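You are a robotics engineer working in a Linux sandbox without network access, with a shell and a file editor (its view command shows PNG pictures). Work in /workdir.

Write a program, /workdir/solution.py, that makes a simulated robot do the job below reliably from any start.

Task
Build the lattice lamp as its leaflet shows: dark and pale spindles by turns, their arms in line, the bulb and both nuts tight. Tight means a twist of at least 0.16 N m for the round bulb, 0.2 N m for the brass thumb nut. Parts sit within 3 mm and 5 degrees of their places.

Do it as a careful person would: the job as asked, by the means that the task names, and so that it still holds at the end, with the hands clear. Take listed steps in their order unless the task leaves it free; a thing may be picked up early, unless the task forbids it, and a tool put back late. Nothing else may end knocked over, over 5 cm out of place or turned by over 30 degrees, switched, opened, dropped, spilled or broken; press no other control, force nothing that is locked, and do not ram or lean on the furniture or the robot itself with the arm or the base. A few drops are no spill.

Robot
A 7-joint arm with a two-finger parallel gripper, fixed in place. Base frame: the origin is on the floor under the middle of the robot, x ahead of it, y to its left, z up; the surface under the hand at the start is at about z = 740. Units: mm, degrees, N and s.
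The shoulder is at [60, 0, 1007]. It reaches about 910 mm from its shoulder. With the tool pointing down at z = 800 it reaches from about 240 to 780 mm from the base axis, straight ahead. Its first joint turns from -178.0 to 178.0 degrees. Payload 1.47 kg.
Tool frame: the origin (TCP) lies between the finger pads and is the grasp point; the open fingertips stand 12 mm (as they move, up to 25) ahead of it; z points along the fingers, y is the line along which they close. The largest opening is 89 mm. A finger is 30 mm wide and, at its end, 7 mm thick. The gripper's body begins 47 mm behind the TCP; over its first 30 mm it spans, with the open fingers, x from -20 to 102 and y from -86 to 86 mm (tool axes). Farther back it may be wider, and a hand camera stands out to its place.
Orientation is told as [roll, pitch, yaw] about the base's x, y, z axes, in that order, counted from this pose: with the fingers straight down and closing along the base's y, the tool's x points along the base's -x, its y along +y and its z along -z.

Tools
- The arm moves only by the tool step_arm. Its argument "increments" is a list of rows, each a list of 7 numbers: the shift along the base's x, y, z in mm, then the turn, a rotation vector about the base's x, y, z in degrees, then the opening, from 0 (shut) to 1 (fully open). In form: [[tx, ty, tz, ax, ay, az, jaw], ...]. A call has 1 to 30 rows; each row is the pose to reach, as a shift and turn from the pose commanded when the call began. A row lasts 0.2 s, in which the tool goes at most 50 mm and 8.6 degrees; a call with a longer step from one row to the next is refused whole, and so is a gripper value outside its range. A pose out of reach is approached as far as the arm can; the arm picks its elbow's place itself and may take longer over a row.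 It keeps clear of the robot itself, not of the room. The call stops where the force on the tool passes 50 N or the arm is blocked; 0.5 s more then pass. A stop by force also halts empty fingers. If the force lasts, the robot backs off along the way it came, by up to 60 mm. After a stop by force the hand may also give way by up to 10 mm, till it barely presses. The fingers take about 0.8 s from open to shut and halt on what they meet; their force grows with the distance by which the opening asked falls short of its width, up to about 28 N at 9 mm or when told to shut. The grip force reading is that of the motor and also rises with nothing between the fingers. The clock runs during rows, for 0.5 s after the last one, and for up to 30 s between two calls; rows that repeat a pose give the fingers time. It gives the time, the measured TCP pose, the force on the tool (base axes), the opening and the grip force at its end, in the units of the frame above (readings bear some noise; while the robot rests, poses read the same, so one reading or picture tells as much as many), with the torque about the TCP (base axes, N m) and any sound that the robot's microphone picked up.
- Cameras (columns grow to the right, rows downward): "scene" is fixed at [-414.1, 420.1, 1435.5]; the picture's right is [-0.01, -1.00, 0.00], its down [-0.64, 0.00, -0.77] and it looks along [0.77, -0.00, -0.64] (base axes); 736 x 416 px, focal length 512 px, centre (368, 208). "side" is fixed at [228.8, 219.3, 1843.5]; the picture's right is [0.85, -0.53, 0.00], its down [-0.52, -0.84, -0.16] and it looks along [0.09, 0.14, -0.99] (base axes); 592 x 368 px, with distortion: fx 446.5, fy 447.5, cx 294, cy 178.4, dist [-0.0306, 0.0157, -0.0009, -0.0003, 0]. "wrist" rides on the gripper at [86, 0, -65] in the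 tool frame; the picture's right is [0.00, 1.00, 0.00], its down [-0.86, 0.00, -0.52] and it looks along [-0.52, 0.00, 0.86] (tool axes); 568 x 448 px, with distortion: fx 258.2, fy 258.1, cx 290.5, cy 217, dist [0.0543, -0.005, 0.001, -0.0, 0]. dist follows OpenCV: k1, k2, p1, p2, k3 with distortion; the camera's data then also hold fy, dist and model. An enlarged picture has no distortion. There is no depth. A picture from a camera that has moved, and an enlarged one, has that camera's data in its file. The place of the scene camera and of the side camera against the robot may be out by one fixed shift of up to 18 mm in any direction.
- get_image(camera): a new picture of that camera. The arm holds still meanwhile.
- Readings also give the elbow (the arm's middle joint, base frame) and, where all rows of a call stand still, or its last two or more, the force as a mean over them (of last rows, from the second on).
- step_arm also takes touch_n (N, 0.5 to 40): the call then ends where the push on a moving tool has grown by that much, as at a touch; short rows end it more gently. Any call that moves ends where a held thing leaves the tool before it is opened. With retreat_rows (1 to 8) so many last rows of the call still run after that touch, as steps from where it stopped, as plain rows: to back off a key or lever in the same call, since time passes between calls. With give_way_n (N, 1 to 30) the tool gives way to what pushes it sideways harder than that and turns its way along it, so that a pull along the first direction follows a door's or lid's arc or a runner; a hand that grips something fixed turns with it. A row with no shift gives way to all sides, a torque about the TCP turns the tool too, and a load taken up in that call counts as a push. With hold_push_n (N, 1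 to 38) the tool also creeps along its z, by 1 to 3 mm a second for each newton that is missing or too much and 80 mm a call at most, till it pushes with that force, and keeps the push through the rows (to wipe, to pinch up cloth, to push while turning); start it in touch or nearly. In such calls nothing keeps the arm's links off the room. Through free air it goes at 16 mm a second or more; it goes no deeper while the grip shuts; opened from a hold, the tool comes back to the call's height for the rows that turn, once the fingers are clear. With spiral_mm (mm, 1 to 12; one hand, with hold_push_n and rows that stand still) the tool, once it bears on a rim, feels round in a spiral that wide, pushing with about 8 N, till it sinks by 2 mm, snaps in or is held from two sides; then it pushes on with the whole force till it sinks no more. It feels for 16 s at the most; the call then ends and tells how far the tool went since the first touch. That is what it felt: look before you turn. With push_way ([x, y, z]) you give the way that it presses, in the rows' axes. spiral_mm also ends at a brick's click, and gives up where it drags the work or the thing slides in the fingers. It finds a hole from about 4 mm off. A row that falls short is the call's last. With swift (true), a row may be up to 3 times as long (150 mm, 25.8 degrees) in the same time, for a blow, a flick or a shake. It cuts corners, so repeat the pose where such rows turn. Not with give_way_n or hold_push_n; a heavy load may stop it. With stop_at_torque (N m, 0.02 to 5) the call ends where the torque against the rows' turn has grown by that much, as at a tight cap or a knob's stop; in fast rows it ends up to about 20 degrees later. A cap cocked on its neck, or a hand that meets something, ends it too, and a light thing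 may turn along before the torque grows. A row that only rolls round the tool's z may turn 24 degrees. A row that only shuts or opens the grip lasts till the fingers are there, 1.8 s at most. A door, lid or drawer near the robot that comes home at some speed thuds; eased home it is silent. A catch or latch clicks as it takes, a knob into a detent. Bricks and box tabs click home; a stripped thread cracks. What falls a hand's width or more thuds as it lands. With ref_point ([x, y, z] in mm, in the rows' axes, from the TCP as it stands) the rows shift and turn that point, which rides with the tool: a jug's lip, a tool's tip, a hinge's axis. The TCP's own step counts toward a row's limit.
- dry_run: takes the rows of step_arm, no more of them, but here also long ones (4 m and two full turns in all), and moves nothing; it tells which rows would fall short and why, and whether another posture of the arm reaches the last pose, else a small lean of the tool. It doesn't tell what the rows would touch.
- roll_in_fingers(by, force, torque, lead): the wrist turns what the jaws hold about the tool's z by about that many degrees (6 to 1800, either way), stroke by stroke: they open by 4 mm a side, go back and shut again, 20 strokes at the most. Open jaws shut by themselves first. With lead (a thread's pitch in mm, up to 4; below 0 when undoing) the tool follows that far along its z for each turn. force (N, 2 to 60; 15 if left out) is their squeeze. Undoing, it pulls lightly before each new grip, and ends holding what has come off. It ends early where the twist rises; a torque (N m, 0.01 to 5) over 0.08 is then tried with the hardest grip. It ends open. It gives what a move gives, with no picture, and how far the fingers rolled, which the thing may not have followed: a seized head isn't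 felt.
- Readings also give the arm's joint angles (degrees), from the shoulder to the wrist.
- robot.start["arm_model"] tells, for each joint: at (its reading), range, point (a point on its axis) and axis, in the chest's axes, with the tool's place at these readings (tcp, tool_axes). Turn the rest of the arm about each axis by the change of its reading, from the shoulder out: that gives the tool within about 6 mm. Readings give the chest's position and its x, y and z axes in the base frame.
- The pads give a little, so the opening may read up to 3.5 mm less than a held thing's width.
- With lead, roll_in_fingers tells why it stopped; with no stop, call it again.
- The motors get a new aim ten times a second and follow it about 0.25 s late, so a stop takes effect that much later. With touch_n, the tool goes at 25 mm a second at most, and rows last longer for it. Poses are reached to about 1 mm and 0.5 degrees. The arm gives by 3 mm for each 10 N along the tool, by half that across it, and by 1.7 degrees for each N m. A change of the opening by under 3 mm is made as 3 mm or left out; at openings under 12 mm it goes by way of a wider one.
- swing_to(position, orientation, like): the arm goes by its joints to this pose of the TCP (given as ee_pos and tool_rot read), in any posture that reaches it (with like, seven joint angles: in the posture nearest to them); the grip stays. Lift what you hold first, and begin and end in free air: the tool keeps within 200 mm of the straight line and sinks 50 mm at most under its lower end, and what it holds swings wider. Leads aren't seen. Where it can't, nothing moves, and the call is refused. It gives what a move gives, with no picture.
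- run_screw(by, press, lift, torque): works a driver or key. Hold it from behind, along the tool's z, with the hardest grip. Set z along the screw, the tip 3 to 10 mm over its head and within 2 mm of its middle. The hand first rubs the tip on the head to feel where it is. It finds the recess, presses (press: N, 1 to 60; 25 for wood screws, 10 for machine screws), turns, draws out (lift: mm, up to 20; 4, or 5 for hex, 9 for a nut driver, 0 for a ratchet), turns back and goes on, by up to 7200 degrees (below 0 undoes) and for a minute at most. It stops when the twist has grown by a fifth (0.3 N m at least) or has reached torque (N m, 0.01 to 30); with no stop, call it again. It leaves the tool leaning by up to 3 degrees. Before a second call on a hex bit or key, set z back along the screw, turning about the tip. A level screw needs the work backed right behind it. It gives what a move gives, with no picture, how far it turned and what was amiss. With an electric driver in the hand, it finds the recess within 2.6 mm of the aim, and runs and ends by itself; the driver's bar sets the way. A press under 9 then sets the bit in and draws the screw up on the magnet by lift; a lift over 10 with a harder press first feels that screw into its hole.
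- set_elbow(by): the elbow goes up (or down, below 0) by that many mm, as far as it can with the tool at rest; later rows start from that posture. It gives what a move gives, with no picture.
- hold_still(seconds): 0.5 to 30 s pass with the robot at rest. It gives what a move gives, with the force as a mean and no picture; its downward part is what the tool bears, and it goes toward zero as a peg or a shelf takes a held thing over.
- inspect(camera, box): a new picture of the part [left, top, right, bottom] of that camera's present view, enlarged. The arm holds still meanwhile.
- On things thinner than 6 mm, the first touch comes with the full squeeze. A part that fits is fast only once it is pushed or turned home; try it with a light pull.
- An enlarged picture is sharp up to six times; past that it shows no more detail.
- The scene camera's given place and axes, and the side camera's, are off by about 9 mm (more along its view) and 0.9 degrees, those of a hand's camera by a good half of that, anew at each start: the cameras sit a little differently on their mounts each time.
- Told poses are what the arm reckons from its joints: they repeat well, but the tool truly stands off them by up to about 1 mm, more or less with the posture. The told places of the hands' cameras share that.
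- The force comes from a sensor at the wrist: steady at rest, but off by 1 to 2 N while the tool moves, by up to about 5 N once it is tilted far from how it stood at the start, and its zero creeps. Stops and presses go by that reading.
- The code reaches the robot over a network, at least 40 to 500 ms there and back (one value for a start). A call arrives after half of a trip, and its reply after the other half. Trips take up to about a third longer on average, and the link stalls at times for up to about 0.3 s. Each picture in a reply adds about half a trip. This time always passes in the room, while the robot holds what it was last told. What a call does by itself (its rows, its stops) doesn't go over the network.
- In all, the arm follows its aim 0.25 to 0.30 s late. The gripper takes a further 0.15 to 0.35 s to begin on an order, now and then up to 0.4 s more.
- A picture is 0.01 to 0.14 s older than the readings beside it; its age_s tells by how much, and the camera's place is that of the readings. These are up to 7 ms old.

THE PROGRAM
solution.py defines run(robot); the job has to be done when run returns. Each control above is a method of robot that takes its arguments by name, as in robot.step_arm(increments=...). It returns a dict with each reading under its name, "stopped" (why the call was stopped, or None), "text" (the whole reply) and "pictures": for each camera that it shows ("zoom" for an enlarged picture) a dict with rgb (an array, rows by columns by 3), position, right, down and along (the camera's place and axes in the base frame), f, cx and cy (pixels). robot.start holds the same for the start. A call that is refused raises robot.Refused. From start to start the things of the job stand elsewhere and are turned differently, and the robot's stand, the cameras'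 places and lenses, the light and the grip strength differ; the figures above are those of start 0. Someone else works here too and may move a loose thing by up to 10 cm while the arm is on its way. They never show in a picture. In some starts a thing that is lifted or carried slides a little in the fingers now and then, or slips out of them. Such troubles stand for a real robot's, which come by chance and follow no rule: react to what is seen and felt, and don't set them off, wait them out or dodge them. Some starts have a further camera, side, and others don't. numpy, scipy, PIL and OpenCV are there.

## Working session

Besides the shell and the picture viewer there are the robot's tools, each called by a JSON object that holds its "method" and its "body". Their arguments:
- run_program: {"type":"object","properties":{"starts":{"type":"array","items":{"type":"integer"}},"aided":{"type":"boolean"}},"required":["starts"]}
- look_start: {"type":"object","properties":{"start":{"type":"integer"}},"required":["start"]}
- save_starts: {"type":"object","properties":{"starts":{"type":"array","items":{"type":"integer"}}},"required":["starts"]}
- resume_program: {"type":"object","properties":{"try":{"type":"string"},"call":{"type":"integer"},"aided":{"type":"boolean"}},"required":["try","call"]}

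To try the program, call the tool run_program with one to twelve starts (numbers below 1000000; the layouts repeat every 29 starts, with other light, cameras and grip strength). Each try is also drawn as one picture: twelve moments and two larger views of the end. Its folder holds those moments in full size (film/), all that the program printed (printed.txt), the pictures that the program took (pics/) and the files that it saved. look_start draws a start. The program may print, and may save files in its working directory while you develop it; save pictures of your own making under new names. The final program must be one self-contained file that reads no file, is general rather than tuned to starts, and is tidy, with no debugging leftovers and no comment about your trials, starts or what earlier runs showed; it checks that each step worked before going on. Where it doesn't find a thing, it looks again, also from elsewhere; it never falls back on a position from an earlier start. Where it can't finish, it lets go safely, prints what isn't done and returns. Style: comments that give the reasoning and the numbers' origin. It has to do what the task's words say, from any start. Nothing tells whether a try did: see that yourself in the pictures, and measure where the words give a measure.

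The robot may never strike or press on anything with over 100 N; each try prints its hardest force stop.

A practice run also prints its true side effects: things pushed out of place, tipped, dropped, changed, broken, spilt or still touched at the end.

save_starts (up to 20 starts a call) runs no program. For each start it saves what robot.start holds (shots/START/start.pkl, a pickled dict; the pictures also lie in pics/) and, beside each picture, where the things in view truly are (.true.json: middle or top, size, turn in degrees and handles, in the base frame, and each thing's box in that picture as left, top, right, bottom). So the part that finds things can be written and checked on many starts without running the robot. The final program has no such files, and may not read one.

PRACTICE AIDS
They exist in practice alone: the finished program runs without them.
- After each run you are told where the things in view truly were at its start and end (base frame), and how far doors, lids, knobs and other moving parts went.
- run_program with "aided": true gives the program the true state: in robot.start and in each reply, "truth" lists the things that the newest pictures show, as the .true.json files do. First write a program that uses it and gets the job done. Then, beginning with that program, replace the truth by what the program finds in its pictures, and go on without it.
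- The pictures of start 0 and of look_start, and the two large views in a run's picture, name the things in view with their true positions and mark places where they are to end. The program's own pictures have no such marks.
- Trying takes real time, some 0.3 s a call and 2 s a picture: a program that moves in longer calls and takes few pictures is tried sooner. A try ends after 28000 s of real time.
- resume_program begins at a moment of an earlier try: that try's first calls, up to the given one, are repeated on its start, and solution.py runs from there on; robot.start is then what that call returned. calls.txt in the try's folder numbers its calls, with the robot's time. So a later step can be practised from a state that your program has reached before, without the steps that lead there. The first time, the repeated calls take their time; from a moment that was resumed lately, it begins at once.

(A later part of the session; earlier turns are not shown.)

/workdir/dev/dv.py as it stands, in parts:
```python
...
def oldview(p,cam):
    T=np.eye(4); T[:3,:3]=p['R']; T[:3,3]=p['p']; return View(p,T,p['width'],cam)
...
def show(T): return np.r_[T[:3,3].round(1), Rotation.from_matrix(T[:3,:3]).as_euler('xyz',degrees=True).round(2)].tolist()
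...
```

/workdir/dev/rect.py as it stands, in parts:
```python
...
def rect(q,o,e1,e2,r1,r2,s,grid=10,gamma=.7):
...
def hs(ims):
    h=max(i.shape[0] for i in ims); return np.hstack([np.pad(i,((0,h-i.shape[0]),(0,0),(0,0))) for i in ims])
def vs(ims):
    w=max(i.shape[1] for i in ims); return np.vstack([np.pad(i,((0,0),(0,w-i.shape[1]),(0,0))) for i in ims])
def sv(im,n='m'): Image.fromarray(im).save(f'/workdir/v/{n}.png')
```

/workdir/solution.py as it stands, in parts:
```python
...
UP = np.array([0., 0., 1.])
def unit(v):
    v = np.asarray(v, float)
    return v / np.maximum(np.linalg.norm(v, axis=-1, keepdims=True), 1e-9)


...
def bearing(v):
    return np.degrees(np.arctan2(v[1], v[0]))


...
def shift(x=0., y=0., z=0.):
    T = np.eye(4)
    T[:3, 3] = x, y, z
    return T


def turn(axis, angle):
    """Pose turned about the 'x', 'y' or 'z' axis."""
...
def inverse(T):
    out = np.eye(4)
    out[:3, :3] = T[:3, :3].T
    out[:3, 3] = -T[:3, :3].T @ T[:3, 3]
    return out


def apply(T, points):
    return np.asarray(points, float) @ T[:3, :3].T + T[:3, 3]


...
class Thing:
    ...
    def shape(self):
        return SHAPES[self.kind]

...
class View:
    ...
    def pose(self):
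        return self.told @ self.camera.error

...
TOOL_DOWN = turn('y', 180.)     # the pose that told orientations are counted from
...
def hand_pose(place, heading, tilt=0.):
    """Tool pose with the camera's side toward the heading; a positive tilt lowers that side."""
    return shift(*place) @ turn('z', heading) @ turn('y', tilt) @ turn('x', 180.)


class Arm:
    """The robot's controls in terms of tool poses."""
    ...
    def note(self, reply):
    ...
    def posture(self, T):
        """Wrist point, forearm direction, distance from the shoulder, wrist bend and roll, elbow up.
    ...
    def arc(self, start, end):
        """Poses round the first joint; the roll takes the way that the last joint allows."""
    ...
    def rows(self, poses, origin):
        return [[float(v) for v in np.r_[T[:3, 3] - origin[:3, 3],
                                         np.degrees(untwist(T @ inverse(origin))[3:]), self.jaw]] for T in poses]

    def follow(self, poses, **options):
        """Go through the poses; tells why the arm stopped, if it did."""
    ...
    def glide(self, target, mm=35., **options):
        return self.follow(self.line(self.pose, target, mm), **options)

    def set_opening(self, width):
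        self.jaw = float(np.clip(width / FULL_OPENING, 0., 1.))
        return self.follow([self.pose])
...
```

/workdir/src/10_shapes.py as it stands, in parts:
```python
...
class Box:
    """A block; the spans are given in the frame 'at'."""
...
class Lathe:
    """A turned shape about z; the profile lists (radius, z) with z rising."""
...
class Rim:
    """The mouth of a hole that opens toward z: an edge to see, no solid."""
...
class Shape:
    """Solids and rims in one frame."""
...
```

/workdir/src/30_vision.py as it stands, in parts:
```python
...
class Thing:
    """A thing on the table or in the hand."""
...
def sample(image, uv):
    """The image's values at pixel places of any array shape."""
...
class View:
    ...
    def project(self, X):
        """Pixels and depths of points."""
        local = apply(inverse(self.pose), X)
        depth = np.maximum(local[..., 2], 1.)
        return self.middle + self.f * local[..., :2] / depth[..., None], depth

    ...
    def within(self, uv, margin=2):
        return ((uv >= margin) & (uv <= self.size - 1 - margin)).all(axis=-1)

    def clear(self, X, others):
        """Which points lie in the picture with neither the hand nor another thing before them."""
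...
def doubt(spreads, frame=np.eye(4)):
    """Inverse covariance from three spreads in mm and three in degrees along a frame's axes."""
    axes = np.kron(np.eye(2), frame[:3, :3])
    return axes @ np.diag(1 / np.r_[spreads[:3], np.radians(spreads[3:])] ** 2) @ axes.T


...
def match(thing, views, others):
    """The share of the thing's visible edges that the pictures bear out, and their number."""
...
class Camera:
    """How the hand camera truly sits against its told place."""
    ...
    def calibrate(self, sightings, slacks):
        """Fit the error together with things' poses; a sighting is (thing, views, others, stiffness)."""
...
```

```bash
cd /workdir && cat > dev/e4.py <<'E'
import pickle, time
SHAPES={}
def run(robot):
    a = Arm(robot); log=[]; out=open('out.txt','w')
    def P(*x): print(*x,file=out,flush=True)
    def shot(name, box=None, cam='wrist'):
        r = robot.get_image(camera=cam) if box is None else robot.inspect(camera=cam, box=box)
        pic = dict(list(r['pictures'].values())[0]); pic.update(name=name, p=a.pose[:3,3].copy(), R=a.pose[:3,:3].copy(), q=a.joints.copy(), width=a.opening); log.append(pic)
    def go(T):
        s=a.follow(a.arc(a.pose,T)); P(s, np.round(T[:3,3]), np.round(a.pose[:3,3]-T[:3,3],1), a.joints, np.round(a.posture(T)[2:],1))
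    sc=robot.start['pictures']['scene']; eye=np.array(sc['position'])
    a.glide(shift(z=max(0,1080-a.pose[2,3]))@a.pose)
    az=bearing(eye+np.array(sc['along'])*800-a.shoulder)
    p=(shift(*a.shoulder[:2])@turn('z',az)@shift(380,0,1010))[:3,3]
    ray=unit(p+[0,0,60]-eye); z=unit(-UP+ray*(ray@UP)); 
    for name,y in (('y',ray),('x',np.cross(z,ray)),('-x',-np.cross(z,ray))):
        T=shift(*p); T[:3,:3]=np.c_[np.cross(y,z),y,z]; go(T)
        for w in ((89,) if name=='y' else (89,18)):
            a.set_opening(w)
            c=apply(a.pose,[20 if name=='y' else 0,0,-70])-eye; d=c@sc['along']; u=sc['cx']+sc['f']*(c@sc['right'])/d; v=sc['cy']+sc['f']*(c@sc['down'])/d; h=sc['f']*135/d
            H,W=sc['rgb'].shape[:2]
            shot(f'{name}{w}',[max(0,u-h*1.3),max(0,v-h),min(W,u+h*1.3),min(H,v+h)],'scene')
    pickle.dump(log,open('log.pkl','wb'))
    T=hand_pose(p+[0,0,70],az+40); go(T)
    for by in (100,100):
        t0=time.time(); r=robot.set_elbow(by=by); a.note(r); P('elbow',r['text'],time.time()-t0)
    far=hand_pose((shift(*a.shoulder[:2])@turn('z',az)@shift(800,0,1080))[:3,3],az+40)
    P(robot.dry_run(increments=a.rows([shift(z=10)@a.pose,far,shift(z=10)@a.pose],a.pose)))
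    P(robot.dry_run(increments=a.rows([shift(z=10)@a.pose],a.pose)))
    P(robot.dry_run(increments=a.rows([a.pose@turn('z',k) for k in (90,170,-110,-20)],a.pose)))
    T=hand_pose((shift(*a.shoulder[:2])@turn('z',az-30)@shift(500,0,1080))[:3,3],az+100)
    rot=Rotation.from_matrix((T@inverse(TOOL_DOWN))[:3,:3]).as_euler('xyz',degrees=True)
    t0=time.time(); r=robot.swing_to(position=T[:3,3].tolist(),orientation=rot.tolist(),like=[az-30,0,0,110,0,90,-130]); a.note(r); P('swing',r['text'],time.time()-t0, a.pose[:3,3]-T[:3,3])
    for k in range(6):
        go(hand_pose((shift(*a.shoulder[:2])@turn('z',az-30*(-1)**k)@shift(500-100*(k%3),0,1080))[:3,3],az+100*(-1)**k,(-1)**(k//2)*20))
    r=robot.set_elbow(by=200); a.note(r); P('elbow',r['text'])
E
cat src/*.py dev/e4.py > solution.py
```

```text
(no output)
```

{"method": "run_program", "body": {"starts": [0,6]}}

```text
start 0: the program ran to its end; ended at 72 s after 34 calls; force stops 0; side effects: none; picture: runs/008_start0/film.png
truly, at the start (base frame, mm): weighted lamp plinth middle [444.0, 391.0, 845.0], turned -49.0 degrees; dark spindle middle [317.0, 771.0, 780.0], turned 69.0 degrees; dark spindle middle [260.0, 681.0, 791.0], turned -45.0 degrees; dark spindle middle [363.0, 713.0, 780.0], turned -96.0 degrees; dark spindle middle [327.0, 613.0, 791.0], turned -45.0 degrees; dark spindle middle [398.0, 639.0, 780.0], turned 14.0 degrees; pale spindle middle [576.0, 216.0, 791.0], turned -45.0 degrees; pale spindle middle [610.0, 182.0, 791.0], turned -45.0 degrees; pale spindle middle [666.0, 206.0, 780.0], turned -49.0 degrees; pale spindle middle [592.0, 100.0, 780.0], turned 140.0 degrees; pale spindle middle [711.0, 81.0, 791.0], turned -45.0 degrees; bored post middle [144.0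, 359.0, 771.0], turned -154.0 degrees; bored post middle [129.0, 692.0, 751.0], turned -34.0 degrees; bored post middle [441.0, 607.0, 771.0], turned 114.0 degrees; bored post middle [220.0, 797.0, 771.0], turned 28.0 degrees; middle rail middle [102.0, 536.0, 750.0], turned 136.0 degrees
truly, at the end (base frame, mm): weighted lamp plinth middle [444.0, 391.0, 845.0], turned -49.0 degrees; dark spindle middle [317.0, 771.0, 780.0], turned 69.0 degrees; dark spindle middle [260.0, 681.0, 791.0], turned -45.0 degrees; dark spindle middle [363.0, 713.0, 780.0], turned -96.0 degrees; dark spindle middle [327.0, 613.0, 791.0], turned -45.0 degrees; dark spindle middle [398.0, 639.0, 780.0], turned 14.0 degrees; pale spindle middle [576.0, 216.0, 791.0], turned -45.0 degrees; pale spindle middle [610.0, 182.0, 791.0], turned -45.0 degrees; pale spindle middle [666.0, 206.0, 780.0], turned -49.0 degrees; pale spindle middle [592.0, 100.0, 780.0], turned 140.0 degrees; pale spindle middle [711.0, 81.0, 791.0], turned -45.0 degrees; bored post middle [144.0, 359.0, 771.0], turned -154.0 degrees; bored post middle [129.0, 692.0, 751.0], turned -34.0 degrees; bored post middle [441.0, 607.0, 771.0], turned 114.0 degrees; bored post middle [220.0, 797.0, 771.0], turned 28.0 degrees; middle rail middle [102.0, 536.0, 750.0], turned 136.0 degrees

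start 6: the program ran to its end; ended at 69 s after 34 calls; force stops 0; side effects: none; picture: runs/008_start6/film.png
truly, at the start (base frame, mm): weighted lamp plinth middle [439.0, 363.0, 845.0], turned -39.0 degrees; dark spindle middle [275.0, 794.0, 780.0], turned -102.0 degrees; dark spindle middle [257.0, 694.0, 791.0], turned -49.0 degrees; dark spindle middle [354.0, 716.0, 780.0], turned -40.0 degrees; dark spindle middle [409.0, 682.0, 780.0], turned -177.0 degrees; dark spindle middle [455.0, 558.0, 780.0], turned -68.0 degrees; pale spindle middle [576.0, 221.0, 791.0], turned -46.0 degrees; pale spindle middle [609.0, 186.0, 791.0], turned -46.0 degrees; pale spindle middle [579.0, 118.0, 780.0], turned -162.0 degrees; pale spindle middle [676.0, 117.0, 791.0], turned -46.0 degrees; pale spindle middle [706.0, -33.0, 780.0], turned 145.0 degrees; bored post middle [90.0, 620.0, 771.0], turned -60.0 degrees; bored post middle [232.0, 536.0, 783.0], turned 141.0 degrees; bored post middle [240.0, 479.0, 771.0], turned -166.0 degrees; bored post middle [547.0, 456.0, 771.0], turned 67.0 degrees; middle rail middle [139.0, 487.0, 750.0], turned -49.0 degrees
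truly, at the end (base frame, mm): weighted lamp plinth middle [439.0, 363.0, 845.0], turned -39.0 degrees; dark spindle middle [275.0, 794.0, 780.0], turned -102.0 degrees; dark spindle middle [257.0, 694.0, 791.0], turned -49.0 degrees; dark spindle middle [354.0, 716.0, 780.0], turned -40.0 degrees; dark spindle middle [409.0, 682.0, 780.0], turned -177.0 degrees; dark spindle middle [455.0, 558.0, 780.0], turned -68.0 degrees; pale spindle middle [576.0, 221.0, 791.0], turned -46.0 degrees; pale spindle middle [609.0, 186.0, 791.0], turned -46.0 degrees; pale spindle middle [579.0, 118.0, 780.0], turned -162.0 degrees; pale spindle middle [676.0, 117.0, 791.0], turned -46.0 degrees; pale spindle middle [706.0, -33.0, 780.0], turned 145.0 degrees; bored post middle [90.0, 620.0, 771.0], turned -60.0 degrees; bored post middle [232.0, 536.0, 783.0], turned 141.0 degrees; bored post middle [240.0, 479.0, 771.0], turned -166.0 degrees; bored post middle [547.0, 456.0, 771.0], turned 67.0 degrees; middle rail middle [139.0, 487.0, 750.0], turned -49.0 degrees
```

```bash
cd /workdir && cut -c1-700 runs/008_start0/out.txt | grep -v '^chest\|^gripper\|^grip_\|^ft_\|^wrist_f'; tail -16 runs/008_start6/out.txt | grep -v '^chest\|^gripper\|^grip_\|^ft_\|^wrist_f'; cat > dev/t2.py <<'E'
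import sys; sys.path.insert(0,'dev')
from rect import *
import pickle
rows=[]
for s in (0,6):
    L=pickle.load(open(f'runs/008_start{s}/log.pkl','rb')); ims=[]
    for q in L[:3]:
        R=q['R']; ims.append(rect(q,q['p'],R[:,0] if q['name'][0]=='y' else R[:,1],-R[:,2],(-100,130) if q['name'][0]=='y' else (-100,100),(-40,200),2.8,gamma=.6))
    rows.append(hs(ims))
sv(vs(rows))
E
python3 dev/t2.py
```

```text
None [ 183.  360. 1010.] [-0.2  0.4  1.1] [ 45.6  -8.5   8.5 120.7  27.9  85.4 -37.2] [427.4  84.8 -36.4]
None [ 183.  360. 1010.] [ 0.2 -0.1  0.1] [ 39.8  -8.7  13.8 120.9  28.7  85.5  52.3] [427.4  84.8  53.6]
None [ 183.  360. 1010.] [ 0.3 -0.4  0.2] [  48.1   -8.4    5.9  121.    27.8   85.2 -126.9] [ 427.4   84.8 -126.4]
None [ 183.  360. 1080.] [-0.3  0.4  0.3] [ 46.2 -20.5  20.4 117.4   7.   82.  -46.7] [441.2  81.4 -40. ]
elbow time: 28.3
ee_pos: [182.4, 359.9, 1079.9]
tool_rot: [-0.1, -0.1, -68.6]
joint angles: [46.3, -20.5, 20.4, 117.5, 7.1, 82.0, -46.9]
elbow: [8.0, -27.9, 1299.2]
out of reach, approached as far as the arm can: row 1
elbow time: 29.5
ee_pos: [182.4, 359.9, 1080.0]
tool_rot: [0.0, -0.1, -68.6]
joint angles: [46.3, -20.5, 20.4, 117.5, 7.1, 82.0, -46.9]
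elbow: [8.0, -27.9, 1299.2]
out of reach, approached as far as the arm can: row 1
{'stopped': None, 'text': 'would fall short: row 2, 3 (row 2: the arm is stretched; short by 162.0 mm and 0.0 degrees; another posture of the arm reaches the last pose)', 'would fall short': 'row 2, 3 (row 2: the arm is stretched; short by 162.0 mm and 0.0 degrees; another posture of the arm reaches the last pose)', 'pictures': {}}
{'stopped': None, 'text': 'every row is in reach', 'every row is in reach': '', 'pictures': {}}
{'stopped': None, 'text': 'every row is in reach', 'every row is in reach': '', 'pictures': {}}
swing time: 32.9
ee_pos: [436.9, 328.7, 1080.1]
tool_rot: [0.0, -0.1, -9.0]
joint angles: [37.8, 4.3, 3.5, 93.3, -0.3, 82.4, -129.7]
elbow: [117.1, 48.1, 1294.9]
None [ 437.  329. 1080.] [-0.   0.1  0.4] [  40.6   -5.4    7.1  108.7  -17.3   66.5 -117.8] [ 476.5   66.5 -117.1]
None [ -17.  393. 1080.] [ 0.6  0.4 -0.2] [ 41.4 -32.9  37.6 124.2  39.4  80.   98.2] [403.6  68.6 115.5]
None [ 286.  197. 1080.] [-0.6 -0.4 -0.4] [  60.   -25.   -23.2  120.     5.5   96.5 -131.4] [ 433.4   98.3 -140.6]
None [ -36.  491. 1080.] [-0.   0.6  0. ] [ 89.9  18.9  23.8  74.9 -20.3 103.3 140.7] [582.6 101.7 136. ]
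None [ 361.  263. 1080.] [0.3 0.1 0.4] [  65.3  -25.2  -12.2  126.   -23.9   70.6 -110.9] [ 403.6   68.6 -115.5]
None [   2.  294. 1080.] [ 0.1 -0.4  0.7] [ 44.1 -51.9  25.3 136.6  39.8  92.1  90.6] [344.4  76.8 113.5]
elbow time: 72.2
ee_pos: [2.3, 294.1, 1080.8]
tool_rot: [-0.2, -20.0, 151.4]
joint angles: [76.6, -45.1, 7.1, 138.8, 24.0, 79.5, 107.5]
elbow: [14.0, -164.9, 1250.9]
out of reach, approached as far as the arm can: row 1
None [ 292.  190. 1080.] [-0.4  0.7  0.3] [  58.6  -24.7  -23.1  119.7    5.3   96.8 -131. ] [ 433.7   98.4 -140.6]
None [ -22.  493. 1080.] [ 0.1 -0.6  0.1] [ 88.2  18.8  23.7  75.  -20.  103.5 140.4] [582.8 101.7 136. ]
None [ 369.  254. 1080.] [-0.8 -0.6 -0.2] [  63.2  -25.3  -11.8  126.1  -23.9   70.7 -110.7] [ 403.9   68.6 -115.5]
None [  11.  296. 1080.] [ 0.4 -0.5  0.1] [ 41.5 -52.   25.7 136.5  40.   92.6  90.6] [344.8  76.8 113.5]
elbow time: 69.1
ee_pos: [11.3, 295.6, 1079.8]
tool_rot: [0.2, -20.0, 149.3]
joint angles: [74.1, -45.0, 7.5, 138.7, 24.5, 79.8, 107.3]
elbow: [6.9, -162.0, 1250.9]
out of reach, approached as far as the arm can: row 1
```

View /workdir/v/m.png

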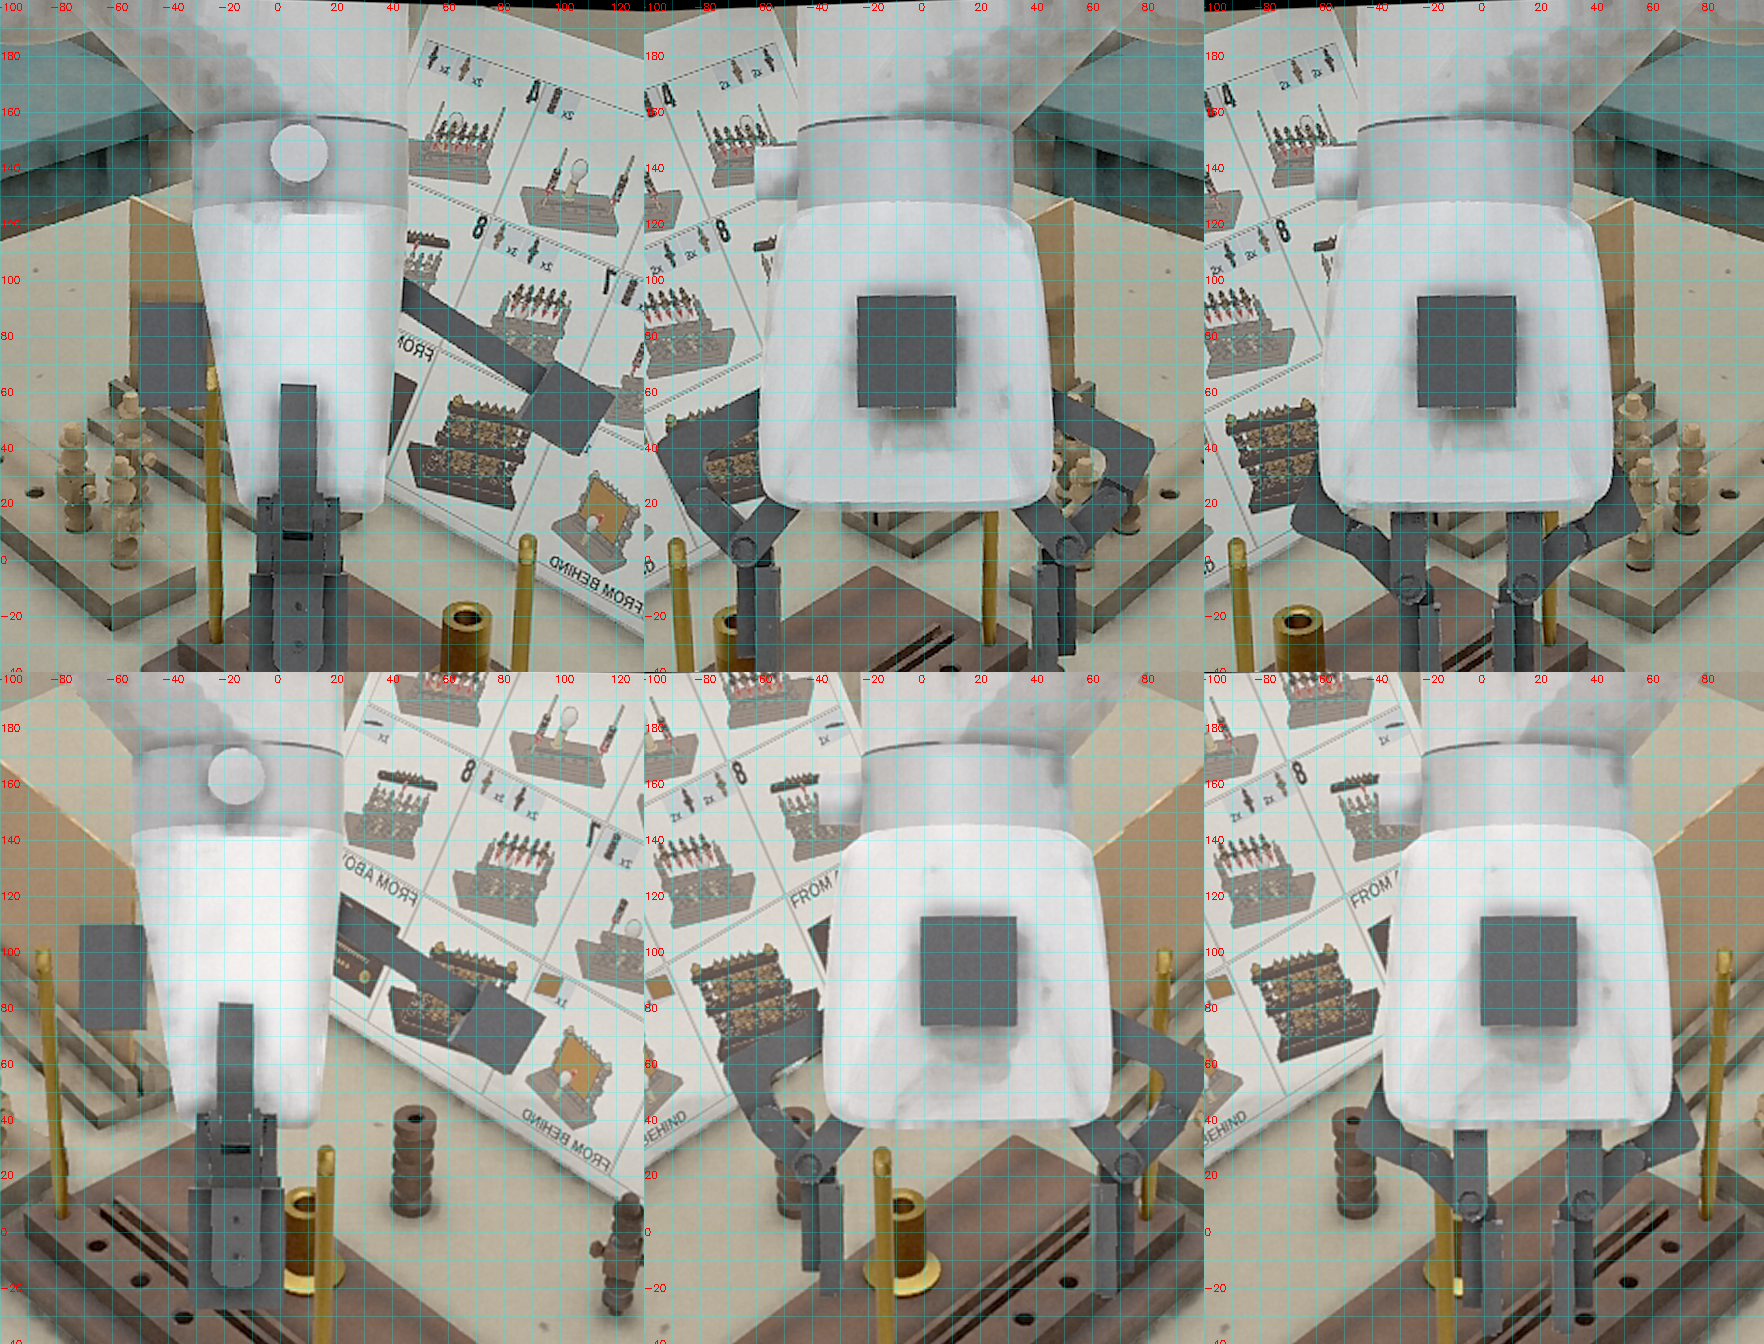

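```bash
cd /workdir
cat > src/20_models.py <<'E'


# ---------------------------------------------------------------------------
# The kit and the hand, as measured in enlarged pictures.  A thing's origin is the middle of
# its foot, with z up as it stands and x along its length.
# ---------------------------------------------------------------------------
TABLE = 740.
ROW, PITCH, ROD_X, ROD_TOP = -42.5, 36., 103., 210.     # the lattice, in the plinth's frame
BAR_TOP, POST_LENGTH, TENON = 42., 62., 9.
SLOT_Y, SLOT_FLOOR, SOCKET_Y, SOCKET_TOP = -14.5, 22., 40., 72.5


def mirrored(half, middle):
    return [(r, middle - z) for r, z in half[::-1]] + [(r, middle + z) for r, z in half]


def block(length, width, low, high, colour, x=0., y=0.):
    return Box((x - length / 2, x + length / 2), (y - width / 2, y + width / 2), (low, high), colour=colour)


def spindle(colour):
    half = [(5, 10.3), (4.5, 13.3), (6.9, 15.2), (8.1, 19), (6.9, 22.8), (4, 26.5), (8.45, 28), (8.45, 31),
            (4.9, 31), (4.9, 38.8), (3.75, 40)]
    arm = [(2.5, 9), (2.5, 11), (5.3, 14.2), (2.5, 17.5)]
    return Shape(Lathe(mirrored(half, 40), colour=colour), block(17.4, 17.4, 29.7, 50.3, colour),
                 *[Lathe(arm, shift(z=40) @ turn('y', side), colour) for side in (90, -90)])


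def rail(height, *more):
    return Shape(block(240, 28, 0, height, 'dark'), *[Rim(5.4, shift(x, 0, height)) for x in (ROD_X, -ROD_X)], *more)


SHAPES = {
    'plinth': Shape(
        block(269, 144.4, 0, 22, 'dark'), block(240, 28, 22, BAR_TOP, 'dark', y=ROW),
        *[block(198, 3.9, 22, 40.6, 'dark', y=SLOT_Y + side) for side in (5.05, -5.05)],
        *[Rim(5.5, shift(k * PITCH, ROW, BAR_TOP)) for k in range(-2, 3)],
        *[Lathe([(3.8, BAR_TOP), (3.8, ROD_TOP)], shift(x, ROW), 'brass') for x in (ROD_X, -ROD_X)],
        Lathe([(19.9, 22), (19.9, 24), (12.9, 30), (12.9, SOCKET_TOP)], shift(0, SOCKET_Y), 'brass'),
        Rim(8.6, shift(0, SOCKET_Y, SOCKET_TOP))),
    'dark spindle': spindle('dark'),
    'pale spindle': spindle('pale'),
    'post': Shape(
        Lathe(mirrored([(11.5, 1.5), (10.6, 4.5), (8.2, 8), (10.6, 11.5), (11.5, 16), (10.6, 20.5), (8.2, 24),
                        (11.9, 24.5), (11.9, 31)], 31), colour='dark'),
        Rim(4.8, shift(z=62)), Rim(4.8, turn('x', 180))),
    'nut': Shape(Lathe([(12.9, 0), (12.9, 14), (3, 25.5)], colour='brass')),
    'middle rail': rail(20, *[Rim(6, shift(k * PITCH, 0, 20)) for k in range(-2, 3)]),
    'top rail': rail(16, *[block(length, 10.3, low, high, 'pale', x=24 * k) for k in range(-2, 3)
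                           for length, low, high in ((22, 16, 22.6), (14, 22.6, 29), (5, 29, 35))]),
    'bulb': Shape(Lathe([(7, 0), (7, 13.7), (13.2, 31.9), (20.4, 43.6), (22.8, 54.4), (18.6, 68), (6.5, 76)],
                        colour='white')),
    'panel': Shape(block(178, 3, 0, 150, 'amber')),
    'stand': Shape(block(200, 58, 0, 12, 'pale'), *[block(200, 7, 12, 30, 'pale', y=y) for y in (5.4, -5.4)]),
    'holder': Shape(block(64, 64, 0, 24, 'pale'), Rim(8, shift(z=24))),
    'rack': Shape(block(240, 52, 0, 20, 'pale'), *[Rim(5.8, shift(48 * k, 0, 20)) for k in range(-2, 3)]),
    'pegs': Shape(block(240, 52, 0, 12, 'pale'),
                  *[Lathe([(3, 12), (3, 32)], shift(56 * k), 'pale') for k in (-1.5, -.5, .5, 1.5)]),
}


def fingertip(opening):
    """How far the tips stand ahead of the TCP: they swing on 55 mm links."""
    return np.sqrt(55. ** 2 - (opening / 2 - 9.) ** 2) - 30.


def finger_boxes(opening, grown=0.):
    """Blade, its backing, its hinge and the outer link of both fingers."""
    face, tip = opening / 2, fingertip(opening)
    sizes = [(15.5, 0, 7, 0, 41), (10, 7, 11.5, 9, 41), (15, 4, 19, 39, 72), (9, 19, 46, 53, 90)]
    return [Box((-x - grown, x + grown), sorted((side * (face + inner - grown / 2), side * (face + outer + grown))),
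                (tip - back - grown, tip - front + grown))
            for x, inner, outer, front, back in sizes for side in (1, -1)]


HAND_BODY = [
    Box((-25, 31), (-52, 52), (-84, -47)), Box((-32, 35), (-51, 51), (-120, -84)),
    Box((-38, 38), (-54, 50), (-185, -120)), Box((-58, -30), (-18, 18), (-121, -81)),
    Box((-14, 14), (-21, 21), (-33, -5), shift(86, 0, -65) @ turn('y', -31)),       # the camera
    Box((-75, -10), (-8, 8), (-30, -14), shift(86, 0, -65) @ turn('y', -31)),       # its stalk
]


@functools.lru_cache(None)
def finger_screen(opening):
    """What of the hand may hide things from its camera."""
    return Shape(*finger_boxes(opening, 1.2), HAND_BODY[0])
E
sed -i '1i import functools\n' src/10_shapes.py
cat > dev/t3.py <<'E'
import sys; sys.path.insert(0,'dev')
from rect import *
import pickle
L=pickle.load(open(f'runs/008_start6/log.pkl','rb')); ims=[]
for q in L[3:4]:
    R=q['R']; ims.append(rect(q,q['p']+90*R[:,0],R[:,1],-R[:,2],(-100,100),(-40,200),2.8,gamma=.6))
exec(open('/workdir/dev/dv.py').read())
def truth(s):
    tr=json.load(open(f'/workdir/shots/{s}/pics/000_scene.true.json')); return tr if isinstance(tr,list) else tr['things']
for s in (1,10):
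    L=pickle.load(open(f'runs/007_start{s}/log.pkl','rb')); cam=Camera(); V=[oldview(p,cam) for p in L[:20]]
    p=truth(s)[0]; t=Thing('plinth',shift(*p['centre'][:2],740)@turn('z',p['yaw'])); t0=time.time()
    cam.calibrate([(t,V,[],doubt([20,20,.5,.05,.05,5]))],(6,4,3,2,1.5,1,.7)); print(time.time()-t0,p['centre'],p['yaw'],show(t.pose),show(cam.error),match(t,V,[]))
    az=bearing(t.pose[:3,3]-[60,0,0]); F=shift(60,0,760)@turn('z',az-90)
    a,b=np.meshgrid(np.arange(-720,720,1.6),np.arange(950,0,-1.6)); X=apply(F,np.dstack([a,b,0*a])); st=[]
    for v in V:
        uv,d=v.project(X); im=sample(v.rgb.astype('f4'),uv); ok=v.within(uv)&(d>50)&((uv[...,1]<260)|(abs(uv[...,0]-290)<90))
        im[~ok]=np.nan; st.append(im)
    ims.append(np.nan_to_num(np.nanmedian(st,axis=0)).astype('uint8'))
sv(hs([ims[0],vs(ims[1:])]))
E
python3 dev/t3.py 2>&1 | grep -v Warn
```

```text
  ims.append(np.nan_to_num(np.nanmedian(st,axis=0)).astype('uint8'))
0.744044303894043 [446.0, 311.0, 845.0] 57.0 [444.3, 311.8, 740.0, 0.05, -0.02, 56.94] [-4.7, -1.4, -0.1, -0.05, 0.34, -0.48] (np.float64(0.7315078674512697), 11310)
0.7221977710723877 [583.0, 282.0, 845.0] -137.0 [583.3, 282.6, 740.0, 0.03, 0.01, -137.55] [-0.7, 3.4, 1.5, 0.14, -0.35, 0.22] (np.float64(0.5848637284107294), 10409)
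```

View /workdir/v/m.png

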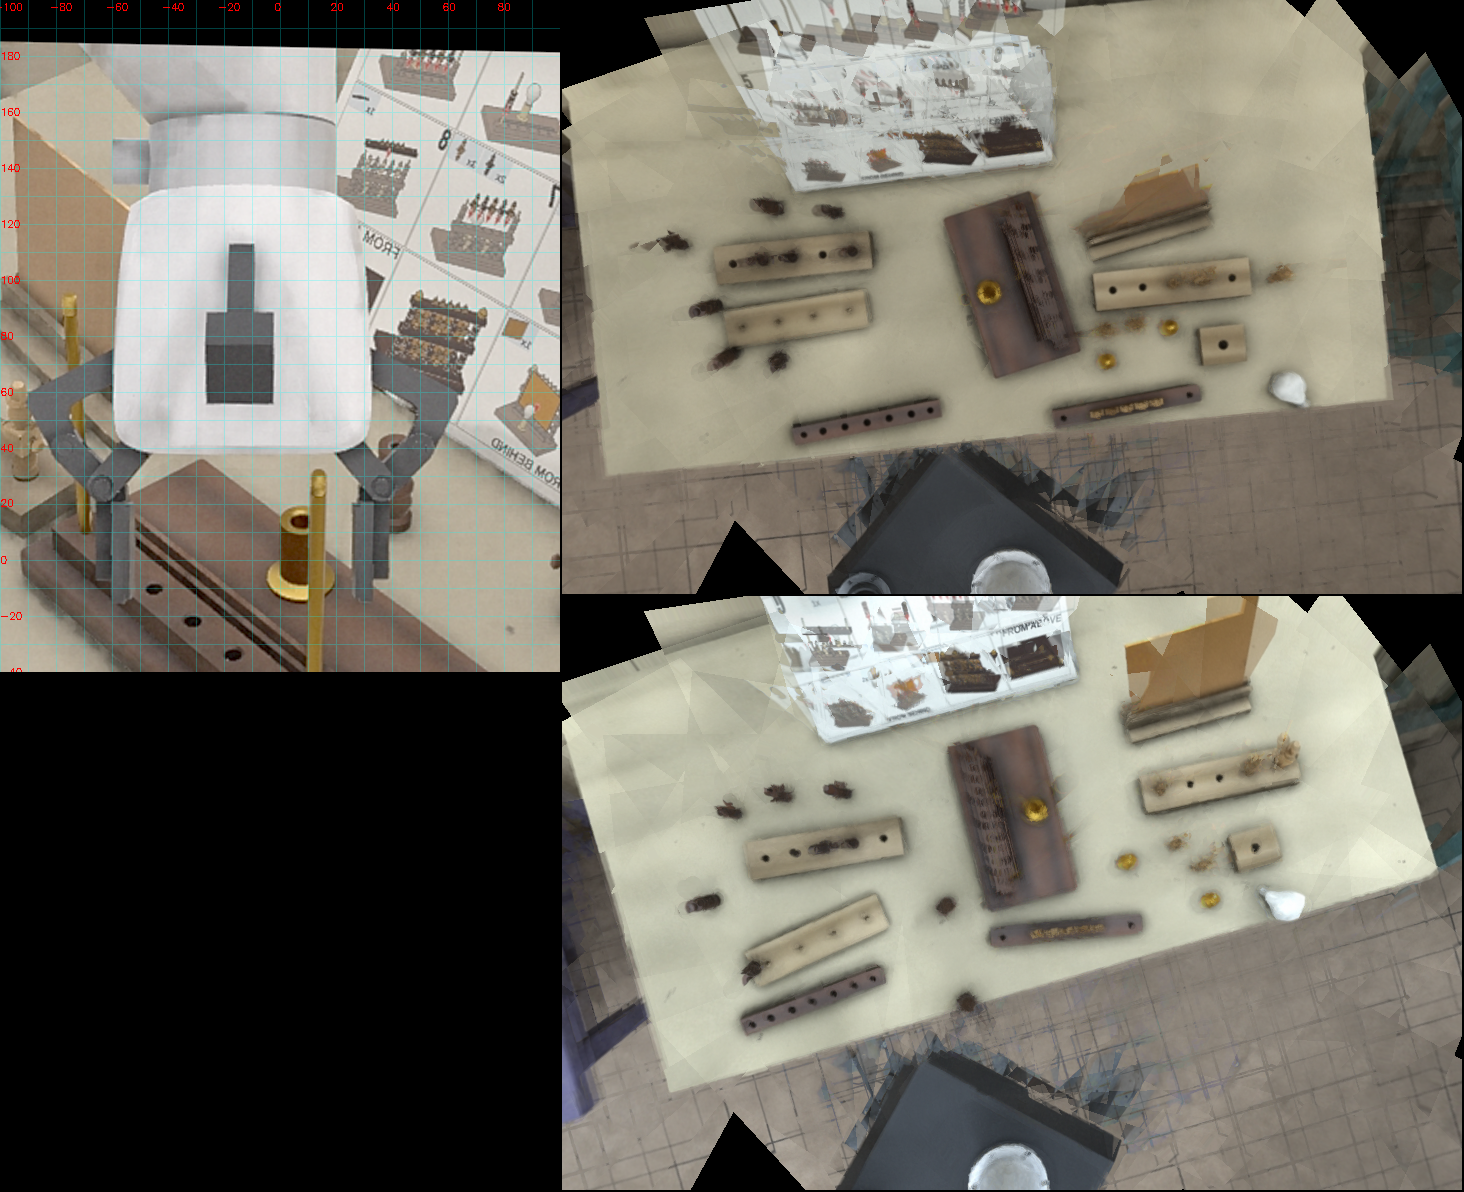

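```bash
cd /workdir && cat >> dev/dv.py <<'E'
def truth(s):
    tr=json.load(open(f'/workdir/shots/{s}/pics/000_scene.true.json')); return tr if isinstance(tr,list) else tr['things']
STARTS=(1,2,4,8,10,13,14,17,18,19)
E
cat > dev/t4.py <<'E'
exec(open('/workdir/dev/dv.py').read())
ims=[]
for s in STARTS:
    L=pickle.load(open(f'runs/007_start{s}/log.pkl','rb')); cam=Camera(); V=[oldview(p,cam) for p in L[:20]]
    p=truth(s)[0]; t=Thing('plinth',shift(*p['centre'][:2],740)@turn('z',p['yaw']))
    cam.calibrate([(t,V,[],doubt([20,20,.5,.05,.05,5]))],(6,4,3,2,1.5,1,.7))
    pickle.dump((cam.error,t.pose),open(f'dev/cal{s}.pkl','wb'))
    ring=apply(t.pose,np.array([[x,y,0] for x in np.arange(-200,201,10) for y in np.arange(-140,141,10) if abs(x)>150 or abs(y)>90]))
    def col(X,o=()):
        r=[sample(v.tone,v.project(X)[0])[v.clear(X,o)] for v in V]; return r
    r=col(ring,[t]); T=np.median(np.vstack(r),axis=0); per=[np.median(x[:,0]) for x in r if len(x)>200]
    print(s,'err',(t.pose[:2,3]-p['centre'][:2]).round(1),show(cam.error),'table',T,'per-view L sd %.3f'%np.std(per),'grain %.3f'%V[5].grain)
    out=''
    for nm in ('dark sp','pale sp','middle'):
        X=np.array([np.array(q['centre'])+[0,0,dz] for q in truth(s) if q['name'].startswith(nm) for dz in ((-5,0,5) if nm[0]!='m' else (0,))])
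        if nm[0]=='m': q=[q for q in truth(s) if q['name'].startswith(nm)][0]; X=apply(shift(*q['centre'])@turn('z',q['yaw']),[[x,0,10] for x in (-54,-18,18,54)])
        c=np.vstack(col(X,[t]))-T; out+=f' {nm} {np.median(c,axis=0)}'
    c=np.vstack(col(apply(t.pose,[[0,40,50.]]),[]))-T; out+=f' brass {np.median(c,axis=0)}'
    print('   ',out)
    if s in (2,8,13,17):
        v=V[12 if s!=8 else 16]; d=v.tone-T; ims.append(vs([v.rgb,np.clip(np.dstack([128+d[...,1]*400,128+d[...,0]*80,128+d[...,2]*250]),0,255).astype('uint8')]))
sv(hs(ims))
E
python3 dev/t4.py 2>&1 | grep -v Warn
```

```text
1 err [-1.7  0.8] [-4.7, -1.4, -0.1, -0.05, 0.34, -0.48] table [5.08 0.03 0.14] per-view L sd 0.047 grain 0.028
     dark sp [-1.18  0.14 -0.02] pale sp [-0.52  0.16  0.21] middle [-0.54  0.11 -0.08] brass [-0.84  0.22  0.89]
2 err [0.7 1.3] [0.2, 2.1, 1.8, -0.18, -0.24, -0.27] table [ 5.02 -0.    0.1 ] per-view L sd 0.080 grain 0.034
     dark sp [-1.14  0.13 -0.02] pale sp [-0.48  0.16  0.2 ] middle [-0.5   0.1  -0.09] brass [-0.58  0.2   0.71]
4 err [0.2 1.8] [-2.0, -3.0, 6.9, -0.47, 0.29, 0.07] table [5.01 0.04 0.13] per-view L sd 0.046 grain 0.033
     dark sp [-1.14  0.14 -0.02] pale sp [-0.47  0.16  0.2 ] middle [-0.6   0.09 -0.09] brass [-0.85  0.24  0.85]
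8 err [-1.6  0.6] [0.9, 5.9, 0.2, 0.22, -0.2, -0.16] table [4.88 0.03 0.12] per-view L sd 0.086 grain 0.027
     dark sp [-1.02  0.14 -0.02] pale sp [-0.37  0.16  0.21] middle [-0.42  0.1  -0.08] brass [-1.1   0.38  0.88]
10 err [0.3 0.6] [-0.7, 3.4, 1.5, 0.14, -0.35, 0.22] table [ 5.23 -0.01  0.1 ] per-view L sd 0.057 grain 0.027
     dark sp [-1.07  0.15 -0.01] pale sp [-0.43  0.15  0.2 ] middle [-0.55  0.08 -0.1 ] brass [-1.03  0.3   0.89]
13 err [ 0.2 -1.3] [-3.7, -5.8, 3.3, -0.34, 0.23, 0.32] table [5.12 0.05 0.15] per-view L sd 0.061 grain 0.026
     dark sp [-1.14  0.15 -0.  ] pale sp [-0.48  0.16  0.2 ] middle [-0.51  0.09 -0.09] brass [-1.02  0.29  0.87]
14 err [-0.3  0.2] [5.6, 1.5, -1.3, 0.05, -0.88, -0.22] table [5.11 0.   0.1 ] per-view L sd 0.048 grain 0.028
     dark sp [-1.05  0.11  0.01] pale sp [-0.46  0.14  0.18] middle [-0.53  0.11 -0.08] brass [-1.2   0.38  0.84]
17 err [-1.1  1.2] [-1.2, 1.5, 1.6, -0.1, 0.63, -0.34] table [5.13 0.03 0.12] per-view L sd 0.032 grain 0.035
     dark sp [-1.13  0.14 -0.03] pale sp [-0.52  0.16  0.2 ] middle [-0.57  0.1  -0.09] brass [-0.98  0.29  0.8 ]
18 err [ 0.8 -0.2] [-1.7, 0.4, 0.7, 0.51, -0.16, 0.02] table [5.15 0.05 0.13] per-view L sd 0.040 grain 0.026
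     dark sp [-1.17  0.14 -0.02] pale sp [-0.5   0.16  0.2 ] middle [-0.58  0.1  -0.08] brass [-0.68  0.2   0.76]
19 err [ 0.6 -0.8] [5.5, 3.1, -4.2, 0.44, -1.19, -0.3] table [4.95 0.05 0.15] per-view L sd 0.051 grain 0.030
     dark sp [-1.15  0.14  0.01] pale sp [-0.55  0.16  0.19] middle [-0.46  0.11 -0.08] brass [-1.42  0.42  0.82]
```

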